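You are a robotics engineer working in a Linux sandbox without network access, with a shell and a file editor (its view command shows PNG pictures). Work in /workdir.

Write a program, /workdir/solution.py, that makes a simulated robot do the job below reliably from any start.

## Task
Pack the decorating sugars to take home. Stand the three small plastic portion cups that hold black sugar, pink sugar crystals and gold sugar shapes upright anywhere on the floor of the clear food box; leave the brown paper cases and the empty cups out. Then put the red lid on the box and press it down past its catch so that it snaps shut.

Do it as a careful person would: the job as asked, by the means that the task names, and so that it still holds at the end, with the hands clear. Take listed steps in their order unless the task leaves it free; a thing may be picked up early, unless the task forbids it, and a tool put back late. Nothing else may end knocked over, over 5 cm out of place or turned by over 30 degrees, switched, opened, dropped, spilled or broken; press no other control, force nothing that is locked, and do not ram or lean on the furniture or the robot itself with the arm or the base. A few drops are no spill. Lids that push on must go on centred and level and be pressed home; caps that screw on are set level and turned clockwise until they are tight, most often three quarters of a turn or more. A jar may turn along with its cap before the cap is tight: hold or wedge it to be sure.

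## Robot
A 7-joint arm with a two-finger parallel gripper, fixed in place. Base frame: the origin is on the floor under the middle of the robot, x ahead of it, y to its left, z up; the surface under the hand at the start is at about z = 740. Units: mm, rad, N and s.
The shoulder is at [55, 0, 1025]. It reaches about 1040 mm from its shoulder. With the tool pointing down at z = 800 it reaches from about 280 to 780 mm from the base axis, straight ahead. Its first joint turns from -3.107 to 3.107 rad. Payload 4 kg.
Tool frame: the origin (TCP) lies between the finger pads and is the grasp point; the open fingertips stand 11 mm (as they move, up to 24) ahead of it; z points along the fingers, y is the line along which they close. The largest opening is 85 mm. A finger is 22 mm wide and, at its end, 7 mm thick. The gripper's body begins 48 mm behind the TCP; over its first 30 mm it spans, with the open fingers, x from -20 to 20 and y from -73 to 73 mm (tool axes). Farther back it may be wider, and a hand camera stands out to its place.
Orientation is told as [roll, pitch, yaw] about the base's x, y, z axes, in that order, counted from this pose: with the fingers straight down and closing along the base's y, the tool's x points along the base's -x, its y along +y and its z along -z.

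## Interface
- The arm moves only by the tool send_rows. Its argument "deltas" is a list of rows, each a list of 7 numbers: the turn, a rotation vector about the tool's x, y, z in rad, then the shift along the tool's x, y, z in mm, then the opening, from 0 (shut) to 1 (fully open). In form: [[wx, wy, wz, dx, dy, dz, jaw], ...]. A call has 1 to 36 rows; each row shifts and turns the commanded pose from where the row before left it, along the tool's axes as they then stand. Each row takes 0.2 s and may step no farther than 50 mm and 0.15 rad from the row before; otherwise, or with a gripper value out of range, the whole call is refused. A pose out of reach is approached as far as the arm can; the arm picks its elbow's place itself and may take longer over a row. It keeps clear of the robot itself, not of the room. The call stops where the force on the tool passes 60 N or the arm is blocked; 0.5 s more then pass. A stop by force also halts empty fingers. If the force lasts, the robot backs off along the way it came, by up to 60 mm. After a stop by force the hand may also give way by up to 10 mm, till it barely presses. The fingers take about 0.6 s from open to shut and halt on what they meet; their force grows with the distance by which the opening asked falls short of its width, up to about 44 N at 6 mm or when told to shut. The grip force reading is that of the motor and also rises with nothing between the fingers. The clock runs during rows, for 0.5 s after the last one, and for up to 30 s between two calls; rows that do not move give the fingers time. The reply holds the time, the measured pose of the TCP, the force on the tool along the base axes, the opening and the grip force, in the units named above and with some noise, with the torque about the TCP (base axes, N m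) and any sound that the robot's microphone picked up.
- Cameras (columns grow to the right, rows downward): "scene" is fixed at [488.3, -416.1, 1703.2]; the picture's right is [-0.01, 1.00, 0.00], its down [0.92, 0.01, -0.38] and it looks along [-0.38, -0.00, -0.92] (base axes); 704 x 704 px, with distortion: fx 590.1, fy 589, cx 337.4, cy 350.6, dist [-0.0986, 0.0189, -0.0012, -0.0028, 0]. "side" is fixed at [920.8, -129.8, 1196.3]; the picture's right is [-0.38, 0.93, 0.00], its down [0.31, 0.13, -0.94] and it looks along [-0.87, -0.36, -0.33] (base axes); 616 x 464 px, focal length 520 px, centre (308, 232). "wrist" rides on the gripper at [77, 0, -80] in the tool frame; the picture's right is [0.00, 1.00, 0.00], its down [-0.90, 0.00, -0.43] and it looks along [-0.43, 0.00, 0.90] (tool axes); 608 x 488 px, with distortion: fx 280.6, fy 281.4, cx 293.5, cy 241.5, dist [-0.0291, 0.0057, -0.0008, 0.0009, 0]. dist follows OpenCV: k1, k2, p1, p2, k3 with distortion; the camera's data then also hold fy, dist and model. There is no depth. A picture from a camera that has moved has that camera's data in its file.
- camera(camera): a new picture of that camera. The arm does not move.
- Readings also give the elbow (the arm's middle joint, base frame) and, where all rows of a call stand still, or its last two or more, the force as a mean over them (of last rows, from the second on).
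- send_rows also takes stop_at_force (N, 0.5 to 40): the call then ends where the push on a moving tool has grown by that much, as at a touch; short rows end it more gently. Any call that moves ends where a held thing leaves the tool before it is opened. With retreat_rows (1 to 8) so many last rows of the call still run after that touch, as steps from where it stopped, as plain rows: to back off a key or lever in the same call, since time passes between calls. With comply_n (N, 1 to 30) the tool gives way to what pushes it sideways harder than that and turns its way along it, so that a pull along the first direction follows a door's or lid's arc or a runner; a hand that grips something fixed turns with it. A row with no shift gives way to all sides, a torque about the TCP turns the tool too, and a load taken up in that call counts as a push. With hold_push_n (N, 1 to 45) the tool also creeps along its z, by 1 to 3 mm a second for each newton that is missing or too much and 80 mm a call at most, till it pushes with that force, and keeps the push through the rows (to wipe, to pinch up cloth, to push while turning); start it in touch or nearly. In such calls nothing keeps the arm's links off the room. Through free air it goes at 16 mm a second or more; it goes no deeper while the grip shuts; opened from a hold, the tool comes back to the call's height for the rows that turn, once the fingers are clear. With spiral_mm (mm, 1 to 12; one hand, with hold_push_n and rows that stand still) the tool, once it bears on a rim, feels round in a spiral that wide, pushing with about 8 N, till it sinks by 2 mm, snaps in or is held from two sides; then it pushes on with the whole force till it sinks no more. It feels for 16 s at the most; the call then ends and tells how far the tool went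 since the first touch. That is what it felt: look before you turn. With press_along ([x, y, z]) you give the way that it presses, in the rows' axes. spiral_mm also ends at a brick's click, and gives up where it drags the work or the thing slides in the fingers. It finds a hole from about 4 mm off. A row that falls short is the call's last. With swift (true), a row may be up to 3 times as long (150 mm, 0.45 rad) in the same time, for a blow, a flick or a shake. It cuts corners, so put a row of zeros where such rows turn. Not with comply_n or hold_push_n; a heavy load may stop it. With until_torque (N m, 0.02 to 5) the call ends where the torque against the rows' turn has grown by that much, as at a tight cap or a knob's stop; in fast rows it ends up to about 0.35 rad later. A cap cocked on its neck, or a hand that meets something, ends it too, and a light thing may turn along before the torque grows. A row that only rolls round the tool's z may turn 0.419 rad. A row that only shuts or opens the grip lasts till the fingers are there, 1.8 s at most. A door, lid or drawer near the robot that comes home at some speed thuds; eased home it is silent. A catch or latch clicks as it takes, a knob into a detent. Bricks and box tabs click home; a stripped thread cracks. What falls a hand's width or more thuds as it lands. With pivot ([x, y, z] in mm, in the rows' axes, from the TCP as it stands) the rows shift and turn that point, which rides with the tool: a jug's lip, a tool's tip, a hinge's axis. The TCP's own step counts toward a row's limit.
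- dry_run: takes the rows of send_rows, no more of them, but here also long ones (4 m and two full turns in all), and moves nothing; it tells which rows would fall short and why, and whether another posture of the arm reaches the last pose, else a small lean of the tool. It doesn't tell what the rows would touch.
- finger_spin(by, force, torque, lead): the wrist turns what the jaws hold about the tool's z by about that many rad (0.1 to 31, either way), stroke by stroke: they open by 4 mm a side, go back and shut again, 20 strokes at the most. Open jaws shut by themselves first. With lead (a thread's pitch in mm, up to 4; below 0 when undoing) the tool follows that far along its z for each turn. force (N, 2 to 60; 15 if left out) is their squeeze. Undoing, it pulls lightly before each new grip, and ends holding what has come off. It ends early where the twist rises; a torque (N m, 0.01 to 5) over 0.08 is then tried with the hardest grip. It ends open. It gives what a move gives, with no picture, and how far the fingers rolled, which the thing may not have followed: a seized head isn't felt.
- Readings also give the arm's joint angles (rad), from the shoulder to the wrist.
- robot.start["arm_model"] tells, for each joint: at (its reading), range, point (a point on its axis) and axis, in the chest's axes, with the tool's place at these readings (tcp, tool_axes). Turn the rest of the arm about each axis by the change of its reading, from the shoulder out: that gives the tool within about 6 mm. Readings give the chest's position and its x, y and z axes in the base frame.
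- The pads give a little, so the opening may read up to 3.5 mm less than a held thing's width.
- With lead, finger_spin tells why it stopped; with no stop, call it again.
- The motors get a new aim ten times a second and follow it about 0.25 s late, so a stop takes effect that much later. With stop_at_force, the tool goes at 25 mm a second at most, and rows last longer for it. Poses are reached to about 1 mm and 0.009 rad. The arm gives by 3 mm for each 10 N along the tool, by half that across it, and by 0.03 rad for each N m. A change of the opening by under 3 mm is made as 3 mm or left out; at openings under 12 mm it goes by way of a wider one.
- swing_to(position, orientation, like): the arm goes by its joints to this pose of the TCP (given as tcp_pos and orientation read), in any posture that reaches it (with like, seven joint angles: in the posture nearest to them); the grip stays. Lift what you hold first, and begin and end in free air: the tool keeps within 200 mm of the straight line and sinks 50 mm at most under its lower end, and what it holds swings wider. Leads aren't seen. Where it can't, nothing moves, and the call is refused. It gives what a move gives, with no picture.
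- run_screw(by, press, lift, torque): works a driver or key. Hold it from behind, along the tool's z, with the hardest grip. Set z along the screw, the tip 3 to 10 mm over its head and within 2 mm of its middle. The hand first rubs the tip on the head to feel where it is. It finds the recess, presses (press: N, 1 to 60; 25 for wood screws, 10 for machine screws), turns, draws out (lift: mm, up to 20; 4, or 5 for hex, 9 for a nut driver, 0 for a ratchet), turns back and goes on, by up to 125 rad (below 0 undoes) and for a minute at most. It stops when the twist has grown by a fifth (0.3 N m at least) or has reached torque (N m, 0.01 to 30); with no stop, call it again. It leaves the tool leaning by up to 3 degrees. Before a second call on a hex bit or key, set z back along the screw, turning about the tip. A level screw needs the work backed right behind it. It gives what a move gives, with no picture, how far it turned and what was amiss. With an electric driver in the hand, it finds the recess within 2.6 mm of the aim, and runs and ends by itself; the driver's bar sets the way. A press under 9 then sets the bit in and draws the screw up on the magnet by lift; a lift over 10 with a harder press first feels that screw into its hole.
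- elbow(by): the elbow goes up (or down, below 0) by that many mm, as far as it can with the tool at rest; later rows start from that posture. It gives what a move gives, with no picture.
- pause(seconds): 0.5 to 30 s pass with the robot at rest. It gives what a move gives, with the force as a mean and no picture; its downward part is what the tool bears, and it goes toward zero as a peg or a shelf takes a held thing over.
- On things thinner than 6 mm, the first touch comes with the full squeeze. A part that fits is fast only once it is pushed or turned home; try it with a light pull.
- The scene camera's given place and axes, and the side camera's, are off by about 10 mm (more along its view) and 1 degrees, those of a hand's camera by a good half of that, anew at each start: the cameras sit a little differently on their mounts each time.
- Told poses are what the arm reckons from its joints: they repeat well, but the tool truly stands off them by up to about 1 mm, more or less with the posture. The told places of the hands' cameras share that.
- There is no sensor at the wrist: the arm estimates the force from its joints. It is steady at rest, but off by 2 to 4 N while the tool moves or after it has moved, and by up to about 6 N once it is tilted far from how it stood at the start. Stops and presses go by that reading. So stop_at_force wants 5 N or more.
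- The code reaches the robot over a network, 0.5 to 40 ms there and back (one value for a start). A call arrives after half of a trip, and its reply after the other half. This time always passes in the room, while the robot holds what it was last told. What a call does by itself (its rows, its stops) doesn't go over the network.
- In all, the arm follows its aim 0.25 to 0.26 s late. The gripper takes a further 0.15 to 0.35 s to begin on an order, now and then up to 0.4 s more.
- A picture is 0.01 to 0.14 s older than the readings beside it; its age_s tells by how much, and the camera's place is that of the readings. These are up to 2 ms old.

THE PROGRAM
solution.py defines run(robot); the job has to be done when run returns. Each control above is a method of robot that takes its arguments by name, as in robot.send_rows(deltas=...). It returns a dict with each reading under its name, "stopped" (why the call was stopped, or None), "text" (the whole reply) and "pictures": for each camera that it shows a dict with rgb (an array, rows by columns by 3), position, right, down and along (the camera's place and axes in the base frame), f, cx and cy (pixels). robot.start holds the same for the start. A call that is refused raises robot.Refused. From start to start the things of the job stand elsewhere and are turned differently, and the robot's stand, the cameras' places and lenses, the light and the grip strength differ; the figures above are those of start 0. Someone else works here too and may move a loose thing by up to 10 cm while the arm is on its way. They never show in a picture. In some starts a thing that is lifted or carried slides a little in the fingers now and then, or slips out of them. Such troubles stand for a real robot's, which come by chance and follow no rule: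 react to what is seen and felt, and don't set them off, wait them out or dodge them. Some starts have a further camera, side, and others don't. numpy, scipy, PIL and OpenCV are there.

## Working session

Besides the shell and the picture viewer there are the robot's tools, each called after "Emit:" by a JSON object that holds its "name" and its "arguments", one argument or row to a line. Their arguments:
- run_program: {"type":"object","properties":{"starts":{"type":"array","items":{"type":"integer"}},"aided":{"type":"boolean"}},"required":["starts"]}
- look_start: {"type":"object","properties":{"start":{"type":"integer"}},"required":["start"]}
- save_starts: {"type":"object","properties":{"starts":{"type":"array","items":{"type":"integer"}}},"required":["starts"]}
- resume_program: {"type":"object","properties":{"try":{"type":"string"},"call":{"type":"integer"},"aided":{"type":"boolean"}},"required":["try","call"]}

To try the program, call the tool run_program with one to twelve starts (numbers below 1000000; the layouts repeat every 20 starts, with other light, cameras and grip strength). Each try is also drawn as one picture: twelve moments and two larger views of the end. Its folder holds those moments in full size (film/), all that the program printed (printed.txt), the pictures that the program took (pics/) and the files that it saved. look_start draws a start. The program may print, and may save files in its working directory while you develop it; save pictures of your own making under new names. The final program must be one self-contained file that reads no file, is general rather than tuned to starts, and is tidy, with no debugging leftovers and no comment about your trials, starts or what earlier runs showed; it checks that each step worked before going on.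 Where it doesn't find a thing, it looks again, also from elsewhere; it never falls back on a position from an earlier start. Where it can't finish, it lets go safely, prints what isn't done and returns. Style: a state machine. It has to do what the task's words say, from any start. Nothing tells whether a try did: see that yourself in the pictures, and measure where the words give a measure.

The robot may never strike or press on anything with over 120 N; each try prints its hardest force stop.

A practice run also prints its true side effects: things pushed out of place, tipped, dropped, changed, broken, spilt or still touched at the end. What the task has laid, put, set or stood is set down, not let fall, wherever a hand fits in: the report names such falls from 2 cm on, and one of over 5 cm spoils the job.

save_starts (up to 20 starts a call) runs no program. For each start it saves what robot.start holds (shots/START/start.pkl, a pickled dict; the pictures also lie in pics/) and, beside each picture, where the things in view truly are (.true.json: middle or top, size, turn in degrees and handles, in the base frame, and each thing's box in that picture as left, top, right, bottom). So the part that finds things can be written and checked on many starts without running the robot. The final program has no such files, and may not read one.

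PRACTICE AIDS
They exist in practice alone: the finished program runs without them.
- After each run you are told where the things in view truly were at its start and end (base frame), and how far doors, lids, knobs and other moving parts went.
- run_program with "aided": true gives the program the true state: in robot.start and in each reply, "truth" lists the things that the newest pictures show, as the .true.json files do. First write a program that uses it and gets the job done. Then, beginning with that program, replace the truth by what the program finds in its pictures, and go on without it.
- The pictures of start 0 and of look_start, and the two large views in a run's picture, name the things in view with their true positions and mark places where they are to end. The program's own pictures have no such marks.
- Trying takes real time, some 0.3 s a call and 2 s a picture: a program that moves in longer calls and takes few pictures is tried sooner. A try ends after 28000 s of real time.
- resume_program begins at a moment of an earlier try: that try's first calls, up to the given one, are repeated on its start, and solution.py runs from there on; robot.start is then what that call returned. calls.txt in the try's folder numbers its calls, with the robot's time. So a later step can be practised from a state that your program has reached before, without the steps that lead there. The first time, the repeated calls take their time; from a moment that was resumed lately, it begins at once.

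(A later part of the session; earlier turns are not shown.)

Emit:
{"name": "run_program", "arguments": {
  "starts": [18,19,100,27,31,37]
}}

```text
start 18: the program ran to its end; ended at 216 s after 168 calls; force stops 0; side effects: none; picture: runs/037_start18/film.png
truly, at the start (base frame, mm): portion cup of black sugar middle [697.0, -17.0, 755.0], turned 90.0 degrees; box top [310.0, -34.0, 744.0], turned 172.0 degrees; portion cup of pink sugar crystals middle [725.0, 23.0, 755.0], turned 90.0 degrees; portion cup of gold sugar shapes middle [757.0, 104.0, 755.0], turned 68.0 degrees; take-home box middle [310.0, -34.0, 774.0], turned 172.0 degrees; table sponge middle [537.0, -265.0, 756.0]; frog pattern card middle [655.0, -150.0, 740.0], its own corners [[725.0, -258.0, 740.0], [726.0, -42.0, 740.0], [586.0, -42.0, 740.0], [585.0, -258.0, 740.0]], 100% lying open; baking case of rainbow sprinkles middle [624.0, 3.0, 755.0], turned 90.0 degrees
truly, at the end (base frame, mm): portion cup of black sugar middle [350.0, -100.0, 759.0], turned -18.0 degrees; box top [365.0, -75.0, 744.0], turned 171.0 degrees; portion cup of pink sugar crystals middle [358.0, -50.0, 759.0], turned -40.0 degrees; portion cup of gold sugar shapes middle [403.0, -81.0, 759.0], turned 50.0 degrees; take-home box middle [365.0, -75.0, 774.0], turned 171.0 degrees; lid middle [365.0, -75.0, 806.0], turned 171.0 degrees; table sponge middle [537.0, -265.0, 756.0]; baking case of rainbow sprinkles middle [624.0, 3.0, 755.0], turned 90.0 degrees; frog pattern card middle [655.0, -150.0, 740.0], its own corners [[725.0, -258.0, 740.0], [726.0, -42.0, 740.0], [586.0, -42.0, 740.0], [585.0, -258.0, 740.0]], 100% lying open; baking case of sugar pearls middle [662.0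, 83.0, 755.0], turned 90.0 degrees
   0.0 s  calibrate
          mount [0.72, 2.49, 0.22, -0.68, -0.3, -0.15] [380.3 239.5 767. ] [90.1] 1.0 False
  18.4 s  find_box
          box [310.6 -34.4 808. ] [171.8] 0.95
          packed
  27.7 s  find_cups
          grasp pink 9.8 0.0
  35.0 s  pick_cup
          again [0.1 0.5 0. ]
          grip 41.5 41.6 0.55
          grip 40.6 41.3 1.68
          in hand 0.35
  52.6 s  carry_cup
  57.6 s  stand_cup
          still [0.1 0.3] 0.84 237.0
          still [-3.6  2.5] 0.22 0.0
  61.3 s  find_box
          box [359.3 -73.3 808. ] [171.2] 0.93
  63.4 s  carry_cup
  70.7 s  stand_cup
          still [-0.2 -1.4] 0.85 234.0
          still [ 0.3 -0. ] 0.8 231.0
          still [-0.3  0.1] 0.68 177.0
  81.3 s  find_box
          box [359.1 -74.2 808. ] [171.2] 0.94
          packed pink [-9. 24.]
  84.2 s  find_cups
          grasp black 9.9 0.0
  87.7 s  pick_cup
          again [0.2 0.3 0. ]
          grip 41.5 41.9 0.0
          grip 40.9 41.3 0.4
          grip 40.3 40.6 1.4
          in hand 0.59
 109.0 s  carry_cup
 114.9 s  stand_cup
          still [-0.5 -0.9] 0.82 162.0
          still [-0.   0.4] 0.74 144.0
          still [-0.1 -0.1] 0.57 84.0
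 125.6 s  find_box
          box [359.  -74.3 808. ] [171.2] 0.95
          packed black [-10. -27.] pink [-9. 24.]
 129.0 s  find_cups
          grasp gold 9.6 0.05
 132.8 s  pick_cup
          again [ 0.3 -0.6  0. ]
          grip 41.5 41.6 0.9
          in hand 0.36
 145.7 s  carry_cup
 150.8 s  stand_cup
          still [ 1.  -0.1] 0.79 180.0
          still [-0.2 -0.1] 0.78 159.0
          still [-0.1 -0.1] 0.49 51.0
 161.6 s  find_box
          box [358.9 -74.3 808. ] [171.2] 0.94
          packed black [-10. -27.] pink [-9. 24.] gold [38. -1.]
 163.6 s  pinch_lid
          lid [380.4 239.8 767. ] [90.1  0. ]
          again [ 0.  -0.1  0. ] 0.93
          again [-0.2 -0.3  0. ] 0.52
          pinched 12.2 [-0.2 -0.3  0. ] [0. 0. 0.] 0.46 787.5
          held [-0.4 -0.1  0.4] [-0.3 -0.3 -0. ] 0.45
 179.6 s  carry_lid
          held [-0.   0.8  0.4] [ 0.  -0.3 -0.1] 0.45
          still [-0.2 -0.4] 0.53 135.0
 184.2 s  seat_lid
          near end True 0.1 [1.6, 1.0, -0.8]
 195.6 s  press_lid
          lid [366.2 -75.4 816.2] [171.2   0.2]
          touch 0.2
          pressed True 32.7 -1.6
 214.4 s  check_lid
          lid [365.8 -74.7 815. ] [171.2   0.2]
Done: the three cups are in the box and its lid has snapped shut.

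start 19: the program ran to its end; ended at 210 s after 175 calls; force stops 0; side effects: none; picture: runs/037_start19/film.png
truly, at the start (base frame, mm): portion cup of black sugar middle [621.0, -110.0, 755.0], turned 4.0 degrees; box top [483.0, 94.0, 744.0], turned 171.0 degrees; portion cup of pink sugar crystals middle [825.0, 72.0, 755.0], turned 90.0 degrees; portion cup of gold sugar shapes middle [848.0, 143.0, 755.0], turned -78.0 degrees; take-home box middle [483.0, 94.0, 774.0], turned 171.0 degrees; lid middle [480.0, 290.0, 758.0], turned 90.0 degrees; teaspoon middle [480.0, 635.0, 747.0], turned -180.0 degrees; teaspoon middle [462.0, 671.0, 747.0], turned 178.0 degrees; wiping cloth middle [692.0, 287.0, 741.0], its own corners [[776.0, 198.0, 742.0], [781.0, 367.0, 742.0], [613.0, 374.0, 741.0], [608.0, 205.0, 741.0]], 100% lying open
truly, at the end (base frame, mm): portion cup of black sugar middle [470.0, 123.0, 759.0], turned 82.0 degrees; box top [477.0, 96.0, 744.0], turned 172.0 degrees; portion cup of pink sugar crystals middle [464.0, 72.0, 759.0], turned 176.0 degrees; portion cup of gold sugar shapes middle [515.0, 91.0, 759.0], turned -96.0 degrees; take-home box middle [477.0, 96.0, 774.0], turned 172.0 degrees; lid middle [477.0, 96.0, 806.0], turned 172.0 degrees; baking case of rainbow sprinkles middle [724.0, 53.0, 755.0], turned 90.0 degrees; table sponge middle [637.0, -215.0, 756.0]; baking case of sugar pearls middle [762.0, 133.0, 755.0], turned 90.0 degrees; frog pattern card middle [755.0, -100.0, 740.0], its own corners [[825.0, -208.0, 740.0], [826.0, 8.0, 740.0], [686.0, 8.0, 740.0], [685.0, -208.0, 740.0]], 100% lying open; wiping cloth middle [692.0, 287.0, 741.0], its own corners [[776.0, 198.0,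 742.0], [781.0, 367.0, 742.0], [613.0, 374.0, 741.0], [608.0, 205.0, 741.0]], 100% lying open
3.94, -0.61, 0.42, -0.25] [479.9 291.1 767. ] [89.9] 1.0 False
  18.0 s  find_box
          box [483.1  95.1 808. ] [171.2] 1.0
          packed
  26.6 s  find_cups
          grasp black 10.0 0.0
  33.5 s  pick_cup
          again [-0.1 -0.   0. ]
          grip 41.5 41.5 0.92
          in hand 0.53
  44.7 s  carry_cup
  49.2 s  stand_cup
          still [-0.1  0.7] 0.82 180.0
          still [-0.1  0. ] 0.75 126.0
          still [ 0.2 -0.2] 0.65 126.0
  59.9 s  find_box
          box [483.1  94.9 808. ] [171.2] 1.0
          packed black [-11.  25.]
  62.4 s  find_cups
          grasp pink 7.9 0.25
  69.6 s  pick_cup
          again [-0.5  0.   0. ]
          grip 41.5 41.5 0.52
          grip 40.5 41.2 1.45
          in hand 0.45
  85.5 s  carry_cup
  90.5 s  stand_cup
          still [-0.  0.] 0.85 237.0
          still [-0.   0.1] 0.8 201.0
          still [ 0.2 -0.3] 0.77 222.0
 101.0 s  find_box
          box [483.4  95.4 808. ] [171.2] 1.0
          packed black [-11.  25.] pink [-10. -26.]
 103.9 s  find_cups
          grasp gold 7.2 0.35
 107.2 s  pick_cup
          again [-0.6  0.   0. ]
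          grip 41.5 42.0 0.05
          grip 41.0 41.5 0.73
          in hand 0.48
 124.6 s  carry_cup
 128.7 s  stand_cup
          still [-0.2  0.2] 0.64 156.0
          still [ 0.1 -0. ] 0.47 129.0
          still [ 0.3 -0.3] 0.44 123.0
 139.2 s  find_box
          box [483.1  95.3 808. ] [171.2] 1.0
          packed black [-11.  25.] pink [-10. -26.] gold [38.  0.]
 140.9 s  pinch_lid
          lid [479.9 291.4 767. ] [89.9  0. ]
          again [-0.1 -0.3  0. ] 0.95
          again [0.3 0.6 0. ] 0.5
          pinched 12.0 [-1.   1.1  0. ] [0. 0. 0.] 0.34 787.5
          stopped: stopped in row 10: the held thing left the tool; the commanded pose is now the measured one
 155.9 s  recover
 158.8 s  pinch_lid
          lid [477.  315.4 767. ] [-84.   0.]
          again [ 0.3 -0.1  0. ] 0.95
          again [0.2 0.1 0. ] 0.47
          pinched 12.0 [-1.1  1.2  0. ] [0.  0.  0.3] 0.41 787.8
          held [0.1 0.3 0.3] [-0.4 -0.2  0.1] 0.47
 172.9 s  carry_lid
          held [-0.1  0.6  0.4] [-0.  -0.3  0.1] 0.49
          still [-0.1  0.5] 0.48 123.0
 177.3 s  seat_lid
          near end True -0.1 [1.2, 1.3, 0.9]
 188.8 s  press_lid
          lid [476.9  97.  816.3] [-8.4  0.1]
          touch 0.2
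          pressed True 24.8 -1.5
 207.8 s  check_lid
          lid [477.2  96.8 815.3] [-8.4  0.2]
Done: the three cups are in the box and its lid has snapped shut.

start 100: the program ran to its end; ended at 266 s after 219 calls; force stops 0; side effects: none; picture: runs/037_start100/film.png
truly, at the start (base frame, mm): portion cup of black sugar middle [148.0, -702.0, 755.0], turned -158.0 degrees; box top [1.0, -515.0, 744.0], turned 123.0 degrees; portion cup of pink sugar crystals middle [387.0, -709.0, 755.0], turned 45.0 degrees; portion cup of gold sugar shapes middle [425.0, -684.0, 755.0], turned 45.0 degrees; take-home box middle [1.0, -515.0, 774.0], turned 123.0 degrees; lid middle [297.0, -311.0, 758.0], turned 45.0 degrees; baking case of rainbow sprinkles middle [301.0, -651.0, 755.0], turned 45.0 degrees; baking case of sugar pearls middle [385.0, -622.0, 755.0], turned 45.0 degrees; wiping cloth middle [445.0, -463.0, 741.0], its own corners [[441.0, -586.0, 742.0], [564.0, -470.0, 742.0], [450.0, -346.0, 741.0], [327.0, -461.0, 741.0]], 100% lying open; table sponge middle [51.0, -779.0, 756.0]; frog pattern card middle [216.0, -782.0, 740.0], its own corners [[188.0, -907.0, 740.0], [341.0, -755.0, 740.0], [243.0, -656.0, 740.0], [90.0, -808.0, 740.0]], 100% lying open
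truly, at the end (base frame, mm): portion cup of black sugar middle [31.0, -539.0, 759.0], turned 137.0 degrees; box top [14.0, -562.0, 744.0], turned 123.0 degrees; portion cup of pink sugar crystals middle [-13.0, -568.0, 759.0], turned 13.0 degrees; portion cup of gold sugar shapes middle [35.0, -596.0, 759.0], turned 48.0 degrees; take-home box middle [14.0, -562.0, 774.0], turned 123.0 degrees; lid middle [14.0, -562.0, 806.0], turned -57.0 degrees; table sponge middle [51.0, -779.0, 756.0]; baking case of rainbow sprinkles middle [301.0, -651.0, 755.0], turned 45.0 degrees; frog pattern card middle [216.0, -782.0, 740.0], its own corners [[188.0, -907.0, 740.0], [341.0, -755.0, 740.0], [243.0, -656.0, 740.0], [90.0, -808.0, 740.0]], 100% lying open; baking case of sugar pearls middle [385.0, -622.0, 755.0], turned 45.0 degrees; wiping cloth middle [445.0, -463.0, 741.0], its own corners [[441.0, -586.0, 742.0], [564.0, -470.0, 742.0], [450.0, -346.0, 741.0], [327.0, -461.0, 741.0]], 100% lying open
.0 s  carry_cup
 103.3 s  stand_cup
          still [-0.4  0.4] 0.56 159.0
          still [-0.2 -0.1] 0.53 141.0
          still [-0.2  0. ] 0.41 93.0
 114.1 s  find_box
          box [  14.9 -566.   808. ] [123.1] 0.96
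          packed black [-10.  26.] pink [-10. -26.]
 116.6 s  find_cups
          grasp gold 8.0 0.25
 120.4 s  pick_cup
          again [-0.2 -0.4  0. ]
          grip 41.5 41.6 0.02
          grip 40.6 41.2 0.57
          grip 40.2 40.7 1.55
          in hand 0.48
 140.9 s  carry_cup
 146.0 s  stand_cup
          still [ 0.7 -0.3] 0.69 189.0
          still [-0.1 -0. ] 0.52 135.0
          still [0.2 0.2] 0.48 84.0
 156.6 s  find_box
          box [  15.1 -566.   808. ] [123.1] 0.96
          packed black [-11.  26.] pink [-10. -26.] gold [39. -1.]
 158.7 s  pinch_lid
          lid [ 295.9 -312.3  767. ] [45.  0.]
          again [-0.3  0.3  0. ] 0.91
          again [ 0.2 -0.1  0. ] 0.63
          pinched 12.0 [-0.9 -0.8  0. ] [ 0.   0.  -0.1] 0.55 787.6
          held [-0.1 -0.2  0.5] [-0.4 -0.3  0.1] 0.55
 175.9 s  carry_lid
          stopped: stopped in row 4: the held thing left the tool; the commanded pose is now the measured one
 177.2 s  recover
 179.8 s  pinch_lid
          lid [ 293.8 -326.5  767. ] [40.8  0. ]
          again [-0.2 -0.1  0. ] 0.9
          again [-0.2 -0.   0. ] 0.62
          pinched 12.0 [-1.1 -0.3  0. ] [ 0.   0.  -0.1] 0.52 787.2
          held [ 0.  -0.3  0.3] [-0.4 -0.2  0.1] 0.54
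 194.8 s  carry_lid
          held [ 1.3 -0.1  0.5] [-1.  -0.3 -0.1] 0.55
          still [-0.1 -0.7] 0.45 108.0
 200.2 s  seat_lid
          near end True 7.9 [-0.8, 0.1, 1.4]
          near end True 5.6 [0.9, 2.2, 3.2]
          near end True 3.8 [0.0, 1.9, 2.4]
 219.6 s  press_lid
          lid [   8.6 -559.1  819.7] [-57.1   4. ]
 221.3 s  pinch_lid
          lid [   8.7 -558.8  819.9] [-57.    4.1]
          again [-0.  -0.3 -0.4] 0.93
          again [-0.   0.4  0. ] 0.7
          pinched 12.0 [ 1.  -0.9  0. ] [ 0.  -0.  -0.2] 0.39 840.2
          held [-0.3 -0.1  1.3] [ 0.4 -0.9  0.1] 0.55
 232.2 s  carry_lid
          held [-0.1  0.2 -0.3] [-0.1  0.2 -0. ] 0.54
          still [ 0.1 -0.3] 0.48 135.0
 234.2 s  seat_lid
          near end True 0.3 [-0.6, 1.3, 5.6]
 245.5 s  press_lid
          lid [  13.6 -563.9  815.9] [122.7   0.3]
          touch -0.2
          pressed True 23.1 -2.0
 264.5 s  check_lid
          lid [  13.  -562.1  814.5] [122.7   0.3]
Done: the three cups are in the box and its lid has snapped shut.

start 27: the program ran to its end; ended at 189 s after 151 calls; force stops 0; side effects: none; picture: runs/037_start27/film.png
truly, at the start (base frame, mm): portion cup of black sugar middle [603.0, -155.0, 755.0], turned -104.0 degrees; box top [433.0, -93.0, 744.0], turned 174.0 degrees; portion cup of pink sugar crystals middle [775.0, -27.0, 755.0], turned 90.0 degrees; portion cup of gold sugar shapes middle [823.0, 49.0, 755.0], turned 93.0 degrees; take-home box middle [433.0, -93.0, 774.0], turned 174.0 degrees; table sponge middle [587.0, -315.0, 756.0]; frog pattern card middle [705.0, -200.0, 740.0], its own corners [[775.0, -308.0, 740.0], [776.0, -92.0, 740.0], [636.0, -92.0, 740.0], [635.0, -308.0, 740.0]], 100%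 lying open; baking case of rainbow sprinkles middle [674.0, -47.0, 755.0], turned 90.0 degrees
truly, at the end (base frame, mm): portion cup of black sugar middle [421.0, -67.0, 759.0], turned -170.0 degrees; box top [428.0, -92.0, 744.0], turned 174.0 degrees; portion cup of pink sugar crystals middle [416.0, -117.0, 759.0], turned 12.0 degrees; portion cup of gold sugar shapes middle [466.0, -97.0, 759.0], turned 82.0 degrees; take-home box middle [428.0, -92.0, 774.0], turned 174.0 degrees; lid middle [428.0, -92.0, 806.0], turned -7.0 degrees; baking case of rainbow sprinkles middle [674.0, -47.0, 755.0], turned 90.0 degrees; baking case of sugar pearls middle [712.0, 33.0, 755.0], turned 90.0 degrees; table sponge middle [587.0, -315.0, 756.0]; wiping cloth middle [642.0, 188.0, 741.0], its own corners [[726.0, 98.0, 742.0], [731.0, 267.0, 742.0], [563.0, 274.0, 741.0], [558.0, 105.0, 741.0]], 100% lying open; frog pattern card middle [705.0, -200.0, 740.0], its own corners [[775.0, -308.0, 740.0], [776.0, -92.0, 740.0], [636.0, -92.0, 740.0], [635.0, -308.0, 740.0]], 100% lying open
   0.0 s  calibrate
          mount [-4.41, 2.59, -3.46, 0.46, -0.15, -0.51] [430.4 189.9 767. ] [90.] 1.0 False
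  19.0 s  find_box
          box [433.5 -93.1 808. ] [173.4] 1.0
          packed
  28.0 s  find_cups
          grasp black 10.0 0.0
  35.6 s  pick_cup
          again [-0.1 -0.1  0. ]
          grip 41.5 41.6 0.68
          in hand 0.55
  47.6 s  carry_cup
  51.8 s  stand_cup
          still [ 0.2 -0.2] 0.88 255.0
          still [ 0.1 -0. ] 0.82 228.0
          still [0.1 0. ] 0.71 189.0
  62.2 s  find_box
          box [433.7 -93.2 808. ] [173.4] 1.0
          packed black [-9. 24.]
  65.3 s  find_cups
          grasp pink 9.6 0.05
  72.8 s  pick_cup
          again [-0.3  0.1  0. ]
          grip 41.5 41.6 0.9
          in hand 0.38
  84.8 s  carry_cup
  89.5 s  stand_cup
          still [-0.  -0.3] 0.79 207.0
          still [0.  0.2] 0.79 123.0
          still [0.1 0.1] 0.56 45.0
 100.2 s  find_box
          box [433.4 -93.  808. ] [173.5] 1.0
          packed black [-9. 24.] pink [ -9. -26.]
 103.2 s  find_cups
          grasp gold 8.0 0.25
 106.9 s  pick_cup
          again [-0.3 -0.3  0. ]
          grip 41.5 41.6 0.88
          in hand 0.47
 118.5 s  carry_cup
 123.4 s  stand_cup
          still [0.4 0.1] 0.7 177.0
          still [ 0.  -0.2] 0.53 135.0
          still [-0.3 -0.1] 0.47 129.0
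 133.7 s  find_box
          box [433.5 -92.9 808. ] [173.4] 1.0
          packed black [-10.  24.] pink [ -9. -26.] gold [39. -1.]
 135.4 s  pinch_lid
          lid [430.6 190.3 767. ] [90.  0.]
          again [ 0.5 -0.5  0. ] 0.95
          again [-0.   0.1  0. ] 0.56
          pinched 12.0 [-0.2  0.4  0. ] [ 0.  0. -0.] 0.36 787.5
          held [ 0.1 -0.3  0.3] [ 0.5 -0.2  0.1] 0.49
 150.8 s  carry_lid
          held [ 0.5  0.4 -3.5] [-0.2  2.5  0.1] 0.53
          still [-0.1 -0.4] 0.49 135.0
 156.2 s  seat_lid
          near end True 1.3 [0.0, -1.5, 0.4]
 167.2 s  press_lid
          lid [429.1 -92.7 816.3] [-6.7  0.1]
          touch 0.1
          pressed True 30.8 -1.8
 187.7 s  check_lid
          lid [429.1 -92.4 815.2] [-6.6  0. ]
Done: the three cups are in the box and its lid has snapped shut.

start 31: the program ran to its end; ended at 194 s after 158 calls; force stops 0; side effects: none; picture: runs/037_start31/film.png
truly, at the start (base frame, mm): portion cup of black sugar middle [797.0, -67.0, 755.0], turned 90.0 degrees; box top [538.0, -4.0, 744.0], turned -21.0 degrees; portion cup of pink sugar crystals middle [825.0, -27.0, 755.0], turned 90.0 degrees; portion cup of gold sugar shapes middle [823.0, 164.0, 755.0], turned 180.0 degrees; take-home box middle [538.0, -4.0, 774.0], turned -21.0 degrees; lid middle [480.0, 190.0, 758.0], turned 90.0 degrees; teaspoon middle [480.0, 535.0, 747.0], turned -180.0 degrees; teaspoon middle [462.0, 571.0, 747.0], turned 178.0 degrees; teaspoon middle [484.0, 607.0, 747.0], turned 176.0 degrees
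truly, at the end (base frame, mm): portion cup of black sugar middle [533.0, 24.0, 759.0], turned 135.0 degrees; box top [533.0, -2.0, 744.0], turned -20.0 degrees; portion cup of pink sugar crystals middle [514.0, -23.0, 759.0], turned 162.0 degrees; portion cup of gold sugar shapes middle [570.0, -15.0, 759.0], turned 147.0 degrees; take-home box middle [533.0, -2.0, 774.0], turned -20.0 degrees; lid middle [533.0, -2.0, 806.0], turned 160.0 degrees; baking case of rainbow sprinkles middle [724.0, -47.0, 755.0], turned 90.0 degrees; baking case of sugar pearls middle [762.0, 33.0, 755.0], turned 90.0 degrees; table sponge middle [637.0, -315.0, 756.0]; frog pattern card middle [755.0, -200.0, 740.0], its own corners [[825.0, -308.0, 740.0], [826.0, -92.0, 740.0], [686.0, -92.0, 740.0], [685.0, -308.0, 740.0]], 100% lying open; wiping cloth middle [692.0, 188.0, 741.0], its own corners [[776.0, 98.0, 742.0], [781.0, 267.0, 742.0], [613.0, 274.0, 741.0], [608.0, 105.0, 741.0]], 100% lying open
   0.0 s  calibrate
          mount [-1.92, -3.0, -2.03, -0.57, -0.06, -0.39] [479.6 190.6 767. ] [90.3] 1.0 False
  18.1 s  find_box
          box [537.8  -3.3 808. ] [159.4] 0.95
          packed
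  26.8 s  find_cups
          grasp black 4.2 0.15
  33.9 s  pick_cup
          again [0.2 0.6 0. ]
          grip 41.5 41.6 0.98
          in hand 0.61
  46.0 s  carry_cup
  49.8 s  stand_cup
          still [-0.1  0.8] 0.84 237.0
          still [ 0.2 -0.1] 0.82 216.0
          still [-0.   0.3] 0.53 69.0
  61.1 s  find_box
          box [537.7  -3.2 808. ] [159.5] 0.95
          packed black [-9. 24.]
  64.0 s  find_cups
          grasp pink 8.0 0.25
  67.0 s  pick_cup
          again [ 0.1 -0.5  0. ]
          grip 41.5 41.6 0.78
          in hand 0.46
  78.6 s  carry_cup
  83.0 s  stand_cup
          still [0.1 0.1] 0.83 255.0
          still [0.  0.1] 0.79 210.0
          still [-0.1 -0.1] 0.76 183.0
  93.7 s  find_box
          box [537.6  -3.5 808. ] [159.4] 0.96
          packed black [-9. 24.] pink [-10. -27.]
  96.6 s  find_cups
          grasp gold 7.6 0.3
 104.0 s  pick_cup
          again [ 0.1 -0.2  0. ]
          grip 41.5 41.6 0.65
          grip 40.6 41.2 1.7
          in hand 0.45
 119.6 s  carry_cup
 123.7 s  stand_cup
          still [ 0.1 -0.2] 0.74 171.0
          still [0.4 0.2] 0.54 135.0
          still [-0.  -0.3] 0.47 123.0
 134.4 s  find_box
          box [537.9  -3.5 808. ] [159.5] 0.97
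          packed black [-9. 24.] pink [-10. -27.] gold [39.  0.]
 136.2 s  pinch_lid
          lid [479.6 190.6 767. ] [90.3  0. ]
          again [ 0.7 -0.1  0. ] 0.93
          again [-0.  -0.1  0. ] 0.59
          pinched 12.0 [0.9 0.6 0. ] [0.  0.  0.2] 0.45 786.7
          held [-0.6  0.1  0.2] [-0.1 -0.1  0.1] 0.52
 151.8 s  carry_lid
          held [-0.8  0.4  0.4] [ 0.4 -0.3 -0. ] 0.55
          still [-0.   1.3] 0.51 126.0
 156.0 s  seat_lid
          near end True -0.0 [-1.5, 1.0, 2.3]
 167.6 s  press_lid
          lid [533.9  -0.8 816. ] [-20.2   0.1]
          touch -0.5
          pressed True 36.2 -2.4
 192.2 s  check_lid
          lid [532.9  -1.2 814.8] [-20.1   0. ]
Done: the three cups are in the box and its lid has snapped shut.

start 37: the program ran to its end; ended at 198 s after 159 calls; force stops 0; side effects: none; picture: runs/037_start37/film.png
truly, at the start (base frame, mm): portion cup of black sugar middle [573.0, 78.0, 755.0], turned 103.0 degrees; box top [430.0, -191.0, 744.0], turned -116.0 degrees; portion cup of pink sugar crystals middle [775.0, 23.0, 755.0], turned 90.0 degrees; portion cup of gold sugar shapes middle [814.0, 103.0, 755.0], turned -59.0 degrees; take-home box middle [430.0, -191.0, 774.0], turned -116.0 degrees; table sponge middle [587.0, -265.0, 756.0]; baking case of rainbow sprinkles middle [674.0, 3.0, 755.0], turned 90.0 degrees; frog pattern card middle [705.0, -150.0, 740.0], its own corners [[775.0, -258.0, 740.0], [776.0, -42.0, 740.0], [636.0, -42.0, 740.0], [635.0, -258.0, 740.0]], 100% lying open; baking case of sugar pearls middle [712.0, 83.0, 755.0], turned 90.0 degrees; lid middle [430.0, 240.0, 758.0], turned 90.0 degrees
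truly, at the end (base frame, mm): portion cup of black sugar middle [458.0, -200.0, 759.0], turned 69.0 degrees; box top [428.0, -197.0, 744.0], turned -116.0 degrees; portion cup of pink sugar crystals middle [411.0, -177.0, 759.0], turned 63.0 degrees; portion cup of gold sugar shapes middle [411.0, -231.0, 759.0], turned 178.0 degrees; take-home box middle [428.0, -197.0, 774.0], turned -116.0 degrees; lid middle [428.0, -197.0, 806.0], turned 64.0 degrees; table sponge middle [587.0, -265.0, 756.0]; frog pattern card middle [705.0, -150.0, 740.0], its own corners [[775.0, -258.0, 740.0], [776.0, -42.0, 740.0], [636.0, -42.0, 740.0], [635.0, -258.0, 740.0]], 100% lying open; baking case of rainbow sprinkles middle [674.0, 3.0, 755.0], turned 90.0 degrees
   0.0 s  calibrate
          mount [-2.18, 2.52, 3.47, 0.46, 0.51, -0.93] [429.3 239.6 767. ] [90.] 1.0 False
  19.2 s  find_box
          box [ 429.2 -191.3  808. ] [64.2] 1.0
          packed
  28.5 s  find_cups
          grasp black 10.0 0.0
  35.5 s  pick_cup
          again [ 0.1 -0.1  0. ]
          grip 41.5 41.6 0.85
          in hand 0.55
  49.9 s  carry_cup
  54.0 s  stand_cup
          still [0.  0.9] 0.81 129.0
          still [-0.2  0.2] 0.78 138.0
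          still [-0.6 -0.5] 0.47 63.0
  64.1 s  find_box
          box [ 429.1 -191.1  808. ] [64.2] 1.0
          packed black [-10.  28.]
  65.8 s  find_cups
          grasp pink 9.6 0.05
  73.4 s  pick_cup
          again [ 0.1 -0.1  0. ]
          grip 41.5 41.6 0.68
          in hand 0.37
  84.9 s  carry_cup
  90.2 s  stand_cup
          still [0.1 0.8] 0.88 258.0
          still [-0.2 -0.2] 0.82 219.0
          still [0.4 0.2] 0.73 138.0
 100.7 s  find_box
          box [ 429.1 -191.1  808. ] [64.1] 1.0
          packed black [-10.  28.] pink [-11. -24.]
 102.2 s  find_cups
          grasp gold 8.4 0.2
 106.3 s  pick_cup
          again [-0.1  0.   0. ]
          grip 41.5 41.6 0.62
          grip 40.6 41.3 1.65
          in hand 0.44
 122.3 s  carry_cup
 129.0 s  stand_cup
          still [ 0.7 -0. ] 0.73 183.0
          still [-0.6 -0.1] 0.67 168.0
          still [-0.   0.1] 0.38 135.0
 139.4 s  find_box
          box [ 429.3 -191.3  808. ] [64.2] 1.0
          packed black [-10.  29.] pink [-10. -24.] gold [39.  0.]
 142.9 s  pinch_lid
          lid [429.6 239.6 767. ] [89.9  0. ]
          again [ 0.6 -0.2  0. ] 0.93
          again [-0.1 -0.1  0. ] 0.52
          pinched 11.9 [ 0.3 -0.6  0. ] [ 0.   0.  -0.2] 0.44 787.1
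          held [-0.1 -0.1  0.2] [ 0.2 -0.1  0. ] 0.42
 159.4 s  carry_lid
          held [-0.3 -0.3 -0. ] [ 0.2  0.  -0. ] 0.44
          still [ 0. -1.] 0.5 138.0
 163.8 s  seat_lid
          near end True -0.1 [0.2, -1.1, 0.3]
 175.1 s  press_lid
          lid [ 427.7 -197.5  816.2] [64.1  0.2]
          touch -0.1
          pressed True 35.0 -1.9
 196.6 s  check_lid
          lid [ 427.2 -197.   814.7] [64.2  0.2]
Done: the three cups are in the box and its lid has snapped shut.
```

```bash
cd /workdir && wc -l src/*.py && cat build.sh && cat src/a_geom.py src/b_view.py
```

```text
  114 src/a_geom.py
  146 src/b_view.py
  228 src/c_things.py
  165 src/d_arm.py
  137 src/e_plan.py
  480 src/f_job.py
 1270 total
#!/bin/sh
# ./build.sh: with debug lines; ./build.sh final: without
cd /workdir && cat src/a_geom.py src/b_view.py src/c_things.py src/d_arm.py src/e_plan.py src/f_job.py > dev/P.py
if [ "$1" = final ]; then grep -v '#D$' dev/P.py > solution.py; else cp dev/P.py solution.py; fi
python3 -c "import solution"
"""Packs the three sugar cups into the food box and snaps the red lid shut.

Lengths are in mm, angles in rad and forces in N, all in the base frame unless a name says otherwise.
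"""
from collections import Counter, namedtuple
from contextlib import suppress
from functools import partial

import cv2
import numpy as np
from scipy import ndimage
from scipy.optimize import least_squares
from scipy.spatial.distance import cdist
from scipy.spatial.transform import Rotation

TABLE = 740.0
UP = np.array([0.0, 0.0, 1.0])
HALF_TURN = np.diag([-1.0, -1.0, 1.0, 1.0])

# Shapes are half length, half width and corner radius. A thing's frame lies in the middle of its top.
SUGARS = ("black", "pink", "gold")
CUP_HEIGHT = 30.0
CUP_RADIUS = 21.5
MOUTH_SHAPE = (20.1, 20.1, 20.1)    # where a cup's grey wall meets its bright rim

BOX_SHAPE = (81.2, 71.2, 26.7)
BOX_RIM = TABLE + 68.0
BOX_FLOOR = TABLE + 4.0
BOX_FLANGE = 6.0
BOX_TAPER = 10.0 / 64.0
BOX_FOOT = (9.5, 66.0)              # how far it lies inside the rim and under it

LID_SHAPE = (84.6, 74.6, 29.0)
LID_ON_TABLE = TABLE + 27.0         # it stands on the tabs at its two ends
LID_ON_BOX = BOX_RIM + 8.0
LID_SKIRT = 17.0
LID_FILLET = 2.0
LID_RIM_WIDTH = 12.0
LID_RECESS = 4.0                    # how far its plate lies under its rim


# ---------------------------------------------------------------- geometry

def wrap(angle):
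    return (angle + np.pi) % (2 * np.pi) - np.pi


def rot(x=0.0, y=0.0, z=0.0):
    return Rotation.from_rotvec([x, y, z]).as_matrix()


def turn_between(a, b):
    """Rotation vector, in the axes of pose a, that turns a into b."""
    return Rotation.from_matrix(a[:3, :3].T @ b[:3, :3]).as_rotvec()


def pose(place=(0.0, 0.0, 0.0), axes=np.eye(3)):
    result = np.eye(4)
    result[:3, :3], result[:3, 3] = axes, place
    return result


def level_pose(xy, z, yaw):
    return pose([xy[0], xy[1], z], rot(z=yaw))


def place_of(frame):
    return frame[:3, 3]


def raised(frame, by):
    return pose(by * UP) @ frame


def yaw_of(frame):
    return np.arctan2(frame[1, 0], frame[0, 0])


def slope_of(frame):
    return np.arccos(np.clip(frame[2, 2], -1, 1))


def carry(frame, points):
    return points @ frame[:3, :3].T + frame[:3, 3]


def gap(a, b):
    """Distance between two poses, seen from above."""
    return float(np.hypot(*(a[:2, 3] - b[:2, 3])))


def outline(shape, step):
    """Points and outward normals round a rectangle with rounded corners."""
    long, short, radius = shape
    points, normals = [], []
    for quarter, (a, b) in enumerate([(long, short), (short, long)] * 2):
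        side = np.arange(radius - b, b - radius, step)
        bend = np.linspace(0, np.pi / 2, int(np.ceil(radius * np.pi / 2 / step)), endpoint=False)
        angle = np.r_[0 * side, bend]
        normal = np.c_[np.cos(angle), np.sin(angle), 0 * angle]
        core = np.c_[0 * angle + a - radius, np.r_[side, 0 * bend + b - radius], 0 * angle]
        axes = rot(z=quarter * np.pi / 2)
        points.append((core + radius * normal) @ axes.T)
        normals.append(normal @ axes.T)
    return np.vstack(points), np.vstack(normals)


def outside(shape, points):
    """Signed distance of points from a rectangle with rounded corners, seen from above."""
    long, short, radius = shape
    a, b = np.abs(points[..., 0]) - long + radius, np.abs(points[..., 1]) - short + radius
    return np.hypot(np.maximum(a, 0), np.maximum(b, 0)) + np.minimum(np.maximum(a, b), 0) - radius


# ---------------------------------------------------------------- pictures

class View:
    """A white-balanced picture with its camera; mount holds the shift and turn that correct the camera."""

    def __init__(self, picture, mount):
        rgb = picture["rgb"].astype(np.float32)
        paleness = rgb.min(axis=2)
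        low, high = np.percentile(paleness, [80, 95])
        self.rgb = rgb / np.maximum(rgb[(paleness >= low) & (paleness <= high)].mean(axis=0), 1)
        self.washed_out = np.mean(paleness > 235) > 0.2
        self.grey = self.rgb.mean(axis=2)
        self.red = self.rgb[..., 0] - self.rgb[..., 1:].mean(axis=2)
        axes = np.array([picture["right"], picture["down"], picture["along"]], float).T
        self.told = pose(picture["position"], Rotation.from_matrix(axes).as_matrix())
        self.focal = np.array([picture["f"], picture.get("fy", picture["f"])])
        self.middle = np.array([picture["cx"], picture["cy"]])
        self.lens = picture.get("dist", np.zeros(5))
        self.mount = mount

    def camera(self, mount=None):
        mount = self.mount if mount is None else mount
        return self.told @ pose(mount[:3], rot(*mount[3:]))

    def project(self, points, mount=None):
        camera = self.camera(mount)
        local = (points - camera[:3, 3]) @ camera[:3, :3]
        x, y = (np.clip(local[..., i] / np.maximum(local[..., 2], 1), -1.6, 1.6) for i in (0, 1))
        k1, k2, p1, p2, k3 = self.lens
        r = x * x + y * y
        gain = 1 + r * (k1 + r * (k2 + r * k3))
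        bent = [x * gain + 2 * p1 * x * y + p2 * (r + 2 * x * x), y * gain + 2 * p2 * x * y + p1 * (r + 2 * y * y)]
        return np.stack(bent, axis=-1) * self.focal + self.middle

    def flatten(self, places, z):
        """The picture as it falls on a grid of places at one height; nan where the camera doesn't see."""
        pixels = self.project(np.dstack([places, np.full(places.shape[:2], z)])).astype(np.float32)
        return cv2.remap(self.rgb, pixels, None, cv2.INTER_LINEAR, borderValue=(np.nan,) * 3)


def grid(centre, half, step):
    ticks = np.arange(-half, half + step / 2, step)
    return np.dstack(np.meshgrid(centre[0] + ticks, centre[1] + ticks))


def sample(image, pixels):
    return ndimage.map_coordinates(image, [pixels[..., 1], pixels[..., 0]], order=1, cval=np.nan)


def correlate(image, kernel):
    return cv2.filter2D(image.astype(np.float32), -1, kernel.astype(np.float32), borderType=cv2.BORDER_CONSTANT)


def edge_directions(grey, blur, faint):
    """Gradient of brightness with every edge stronger than faint (per cell) scaled to about 1."""
    parts = [ndimage.gaussian_filter(grey, blur, order=order, truncate=3) for order in ((0, 1), (1, 0))]
    length = np.sqrt(parts[0] ** 2 + parts[1] ** 2 + faint ** 2)
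    return [np.nan_to_num(part / length) for part in parts]


def outline_score(directions, shape, yaw, step):
    """How well each cell fits as the middle of an outline that is brighter outside than inside."""
    points, normals = (part @ rot(z=yaw).T for part in outline(shape, step / 2))
    half = int(np.abs(points).max() / step) + 2
    cells = np.round(points[:, :2] / step).astype(int) + half
    score = 0
    for axis, direction in enumerate(directions):
        kernel = np.zeros((2 * half + 1, 2 * half + 1))
        np.add.at(kernel, (cells[:, 1], cells[:, 0]), normals[:, axis] / len(points))
        score = score + correlate(direction, kernel)
    return score


def peaks(score, spacing, least):
    """Cells of the local maxima, best first."""
    rows, columns = np.nonzero((score == ndimage.maximum_filter(score, int(spacing) | 1)) & (score > least))
    return sorted(zip(rows, columns), key=lambda cell: -score[cell])


Edges = namedtuple("Edges", "view points pixels across tried")


def trace(view, frame, points, normals, reach, steepness):
    """Looks up to reach pixels to both sides of a thing's expected outline for the real one."""
    pixels = view.project(carry(frame, points))
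    along = view.project(carry(frame, points + np.cross([0, 0, 1], normals))) - pixels
    across = np.c_[along[:, 1], -along[:, 0]] / (np.linalg.norm(along, axis=1)[:, None] + 1e-9)
    across *= np.sign(((view.project(carry(frame, points + normals)) - pixels) * across).sum(axis=1))[:, None]
    steps = np.arange(-reach - 3, reach + 3.01, 0.25)
    slope = steepness(view, pixels[:, None] + steps[:, None] * across[:, None])[:, 12:-12]
    seen = np.isfinite(slope).all(axis=1)
    slope = np.nan_to_num(slope)
    best = slope.argmax(axis=1)
    inner = np.clip(best, 1, slope.shape[1] - 2)
    before, top, after = (slope[np.arange(len(best)), inner + k] for k in (-1, 0, 1))
    offset = steps[12 + inner] + 0.125 * (before - after) / np.minimum(before - 2 * top + after, -1e-9)
    good = seen & (best == inner) & (top > 1)
    return Edges(view, points[good], (pixels + offset[:, None] * across)[good], across[good], len(points))


def misses(edges, frame, mount=None):
    """Distances in pixels between traced edges and the outline of a thing at frame."""
    return ((edges.view.project(carry(frame, edges.points), mount) - edges.pixels) * edges.across).sum(axis=1)


def rise(profiles):
    """Outward change per pixel along the profiles that trace takes."""
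    return 4 * ndimage.gaussian_filter1d(profiles, 3, axis=1, order=1)


def share_on(edges, frame, margin=0.0):
    return (np.abs(misses(edges, frame) + margin) < 0.9).sum() / edges.tried


def moved(frame, change):
    """A pose after a shift along its own axes and a turn about them."""
    return frame @ pose(change[:3], rot(*change[3:]))


FREE = np.eye(6)            # freedoms of a fit: each row is a shift and turn that it may apply
SLIDE, SLIDE_AND_TURN = FREE[[0, 1]], FREE[[0, 1, 5]]
UNITS = np.array([1, 1, 1, 0.01, 0.01, 0.01])
MOUNT_SPREAD = np.array([10, 10, 10, 2, 2, 2])
Fit = namedtuple("Fit", "frame share edges")


def fit(view, frame, tracer, freedoms, reaches, swell=0.0):
    """Moves a pose until a thing's outline lies on the edges in a view; share tells how much of it does.

    The outline may swell or shrink by up to swell pixels, as blur makes it.
    """
    for reach in reaches:
        edges = tracer(view, frame, reach)
        if len(edges.points) < 12:
            return Fit(frame, 0.0, edges)

        def unpack(values, start=frame):
            return moved(start, values[1:] @ freedoms * UNITS), swell * np.tanh(values[0])

        def errors(values):
            candidate, margin = unpack(values)
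            return np.r_[misses(edges, candidate) + margin, 0.5 * values[0], 0.02 * values[1:]]

        frame, margin = unpack(least_squares(errors, np.zeros(1 + len(freedoms)), loss="cauchy", f_scale=reach / 6).x)
    return Fit(frame, share_on(edges, frame, margin), edges)
```

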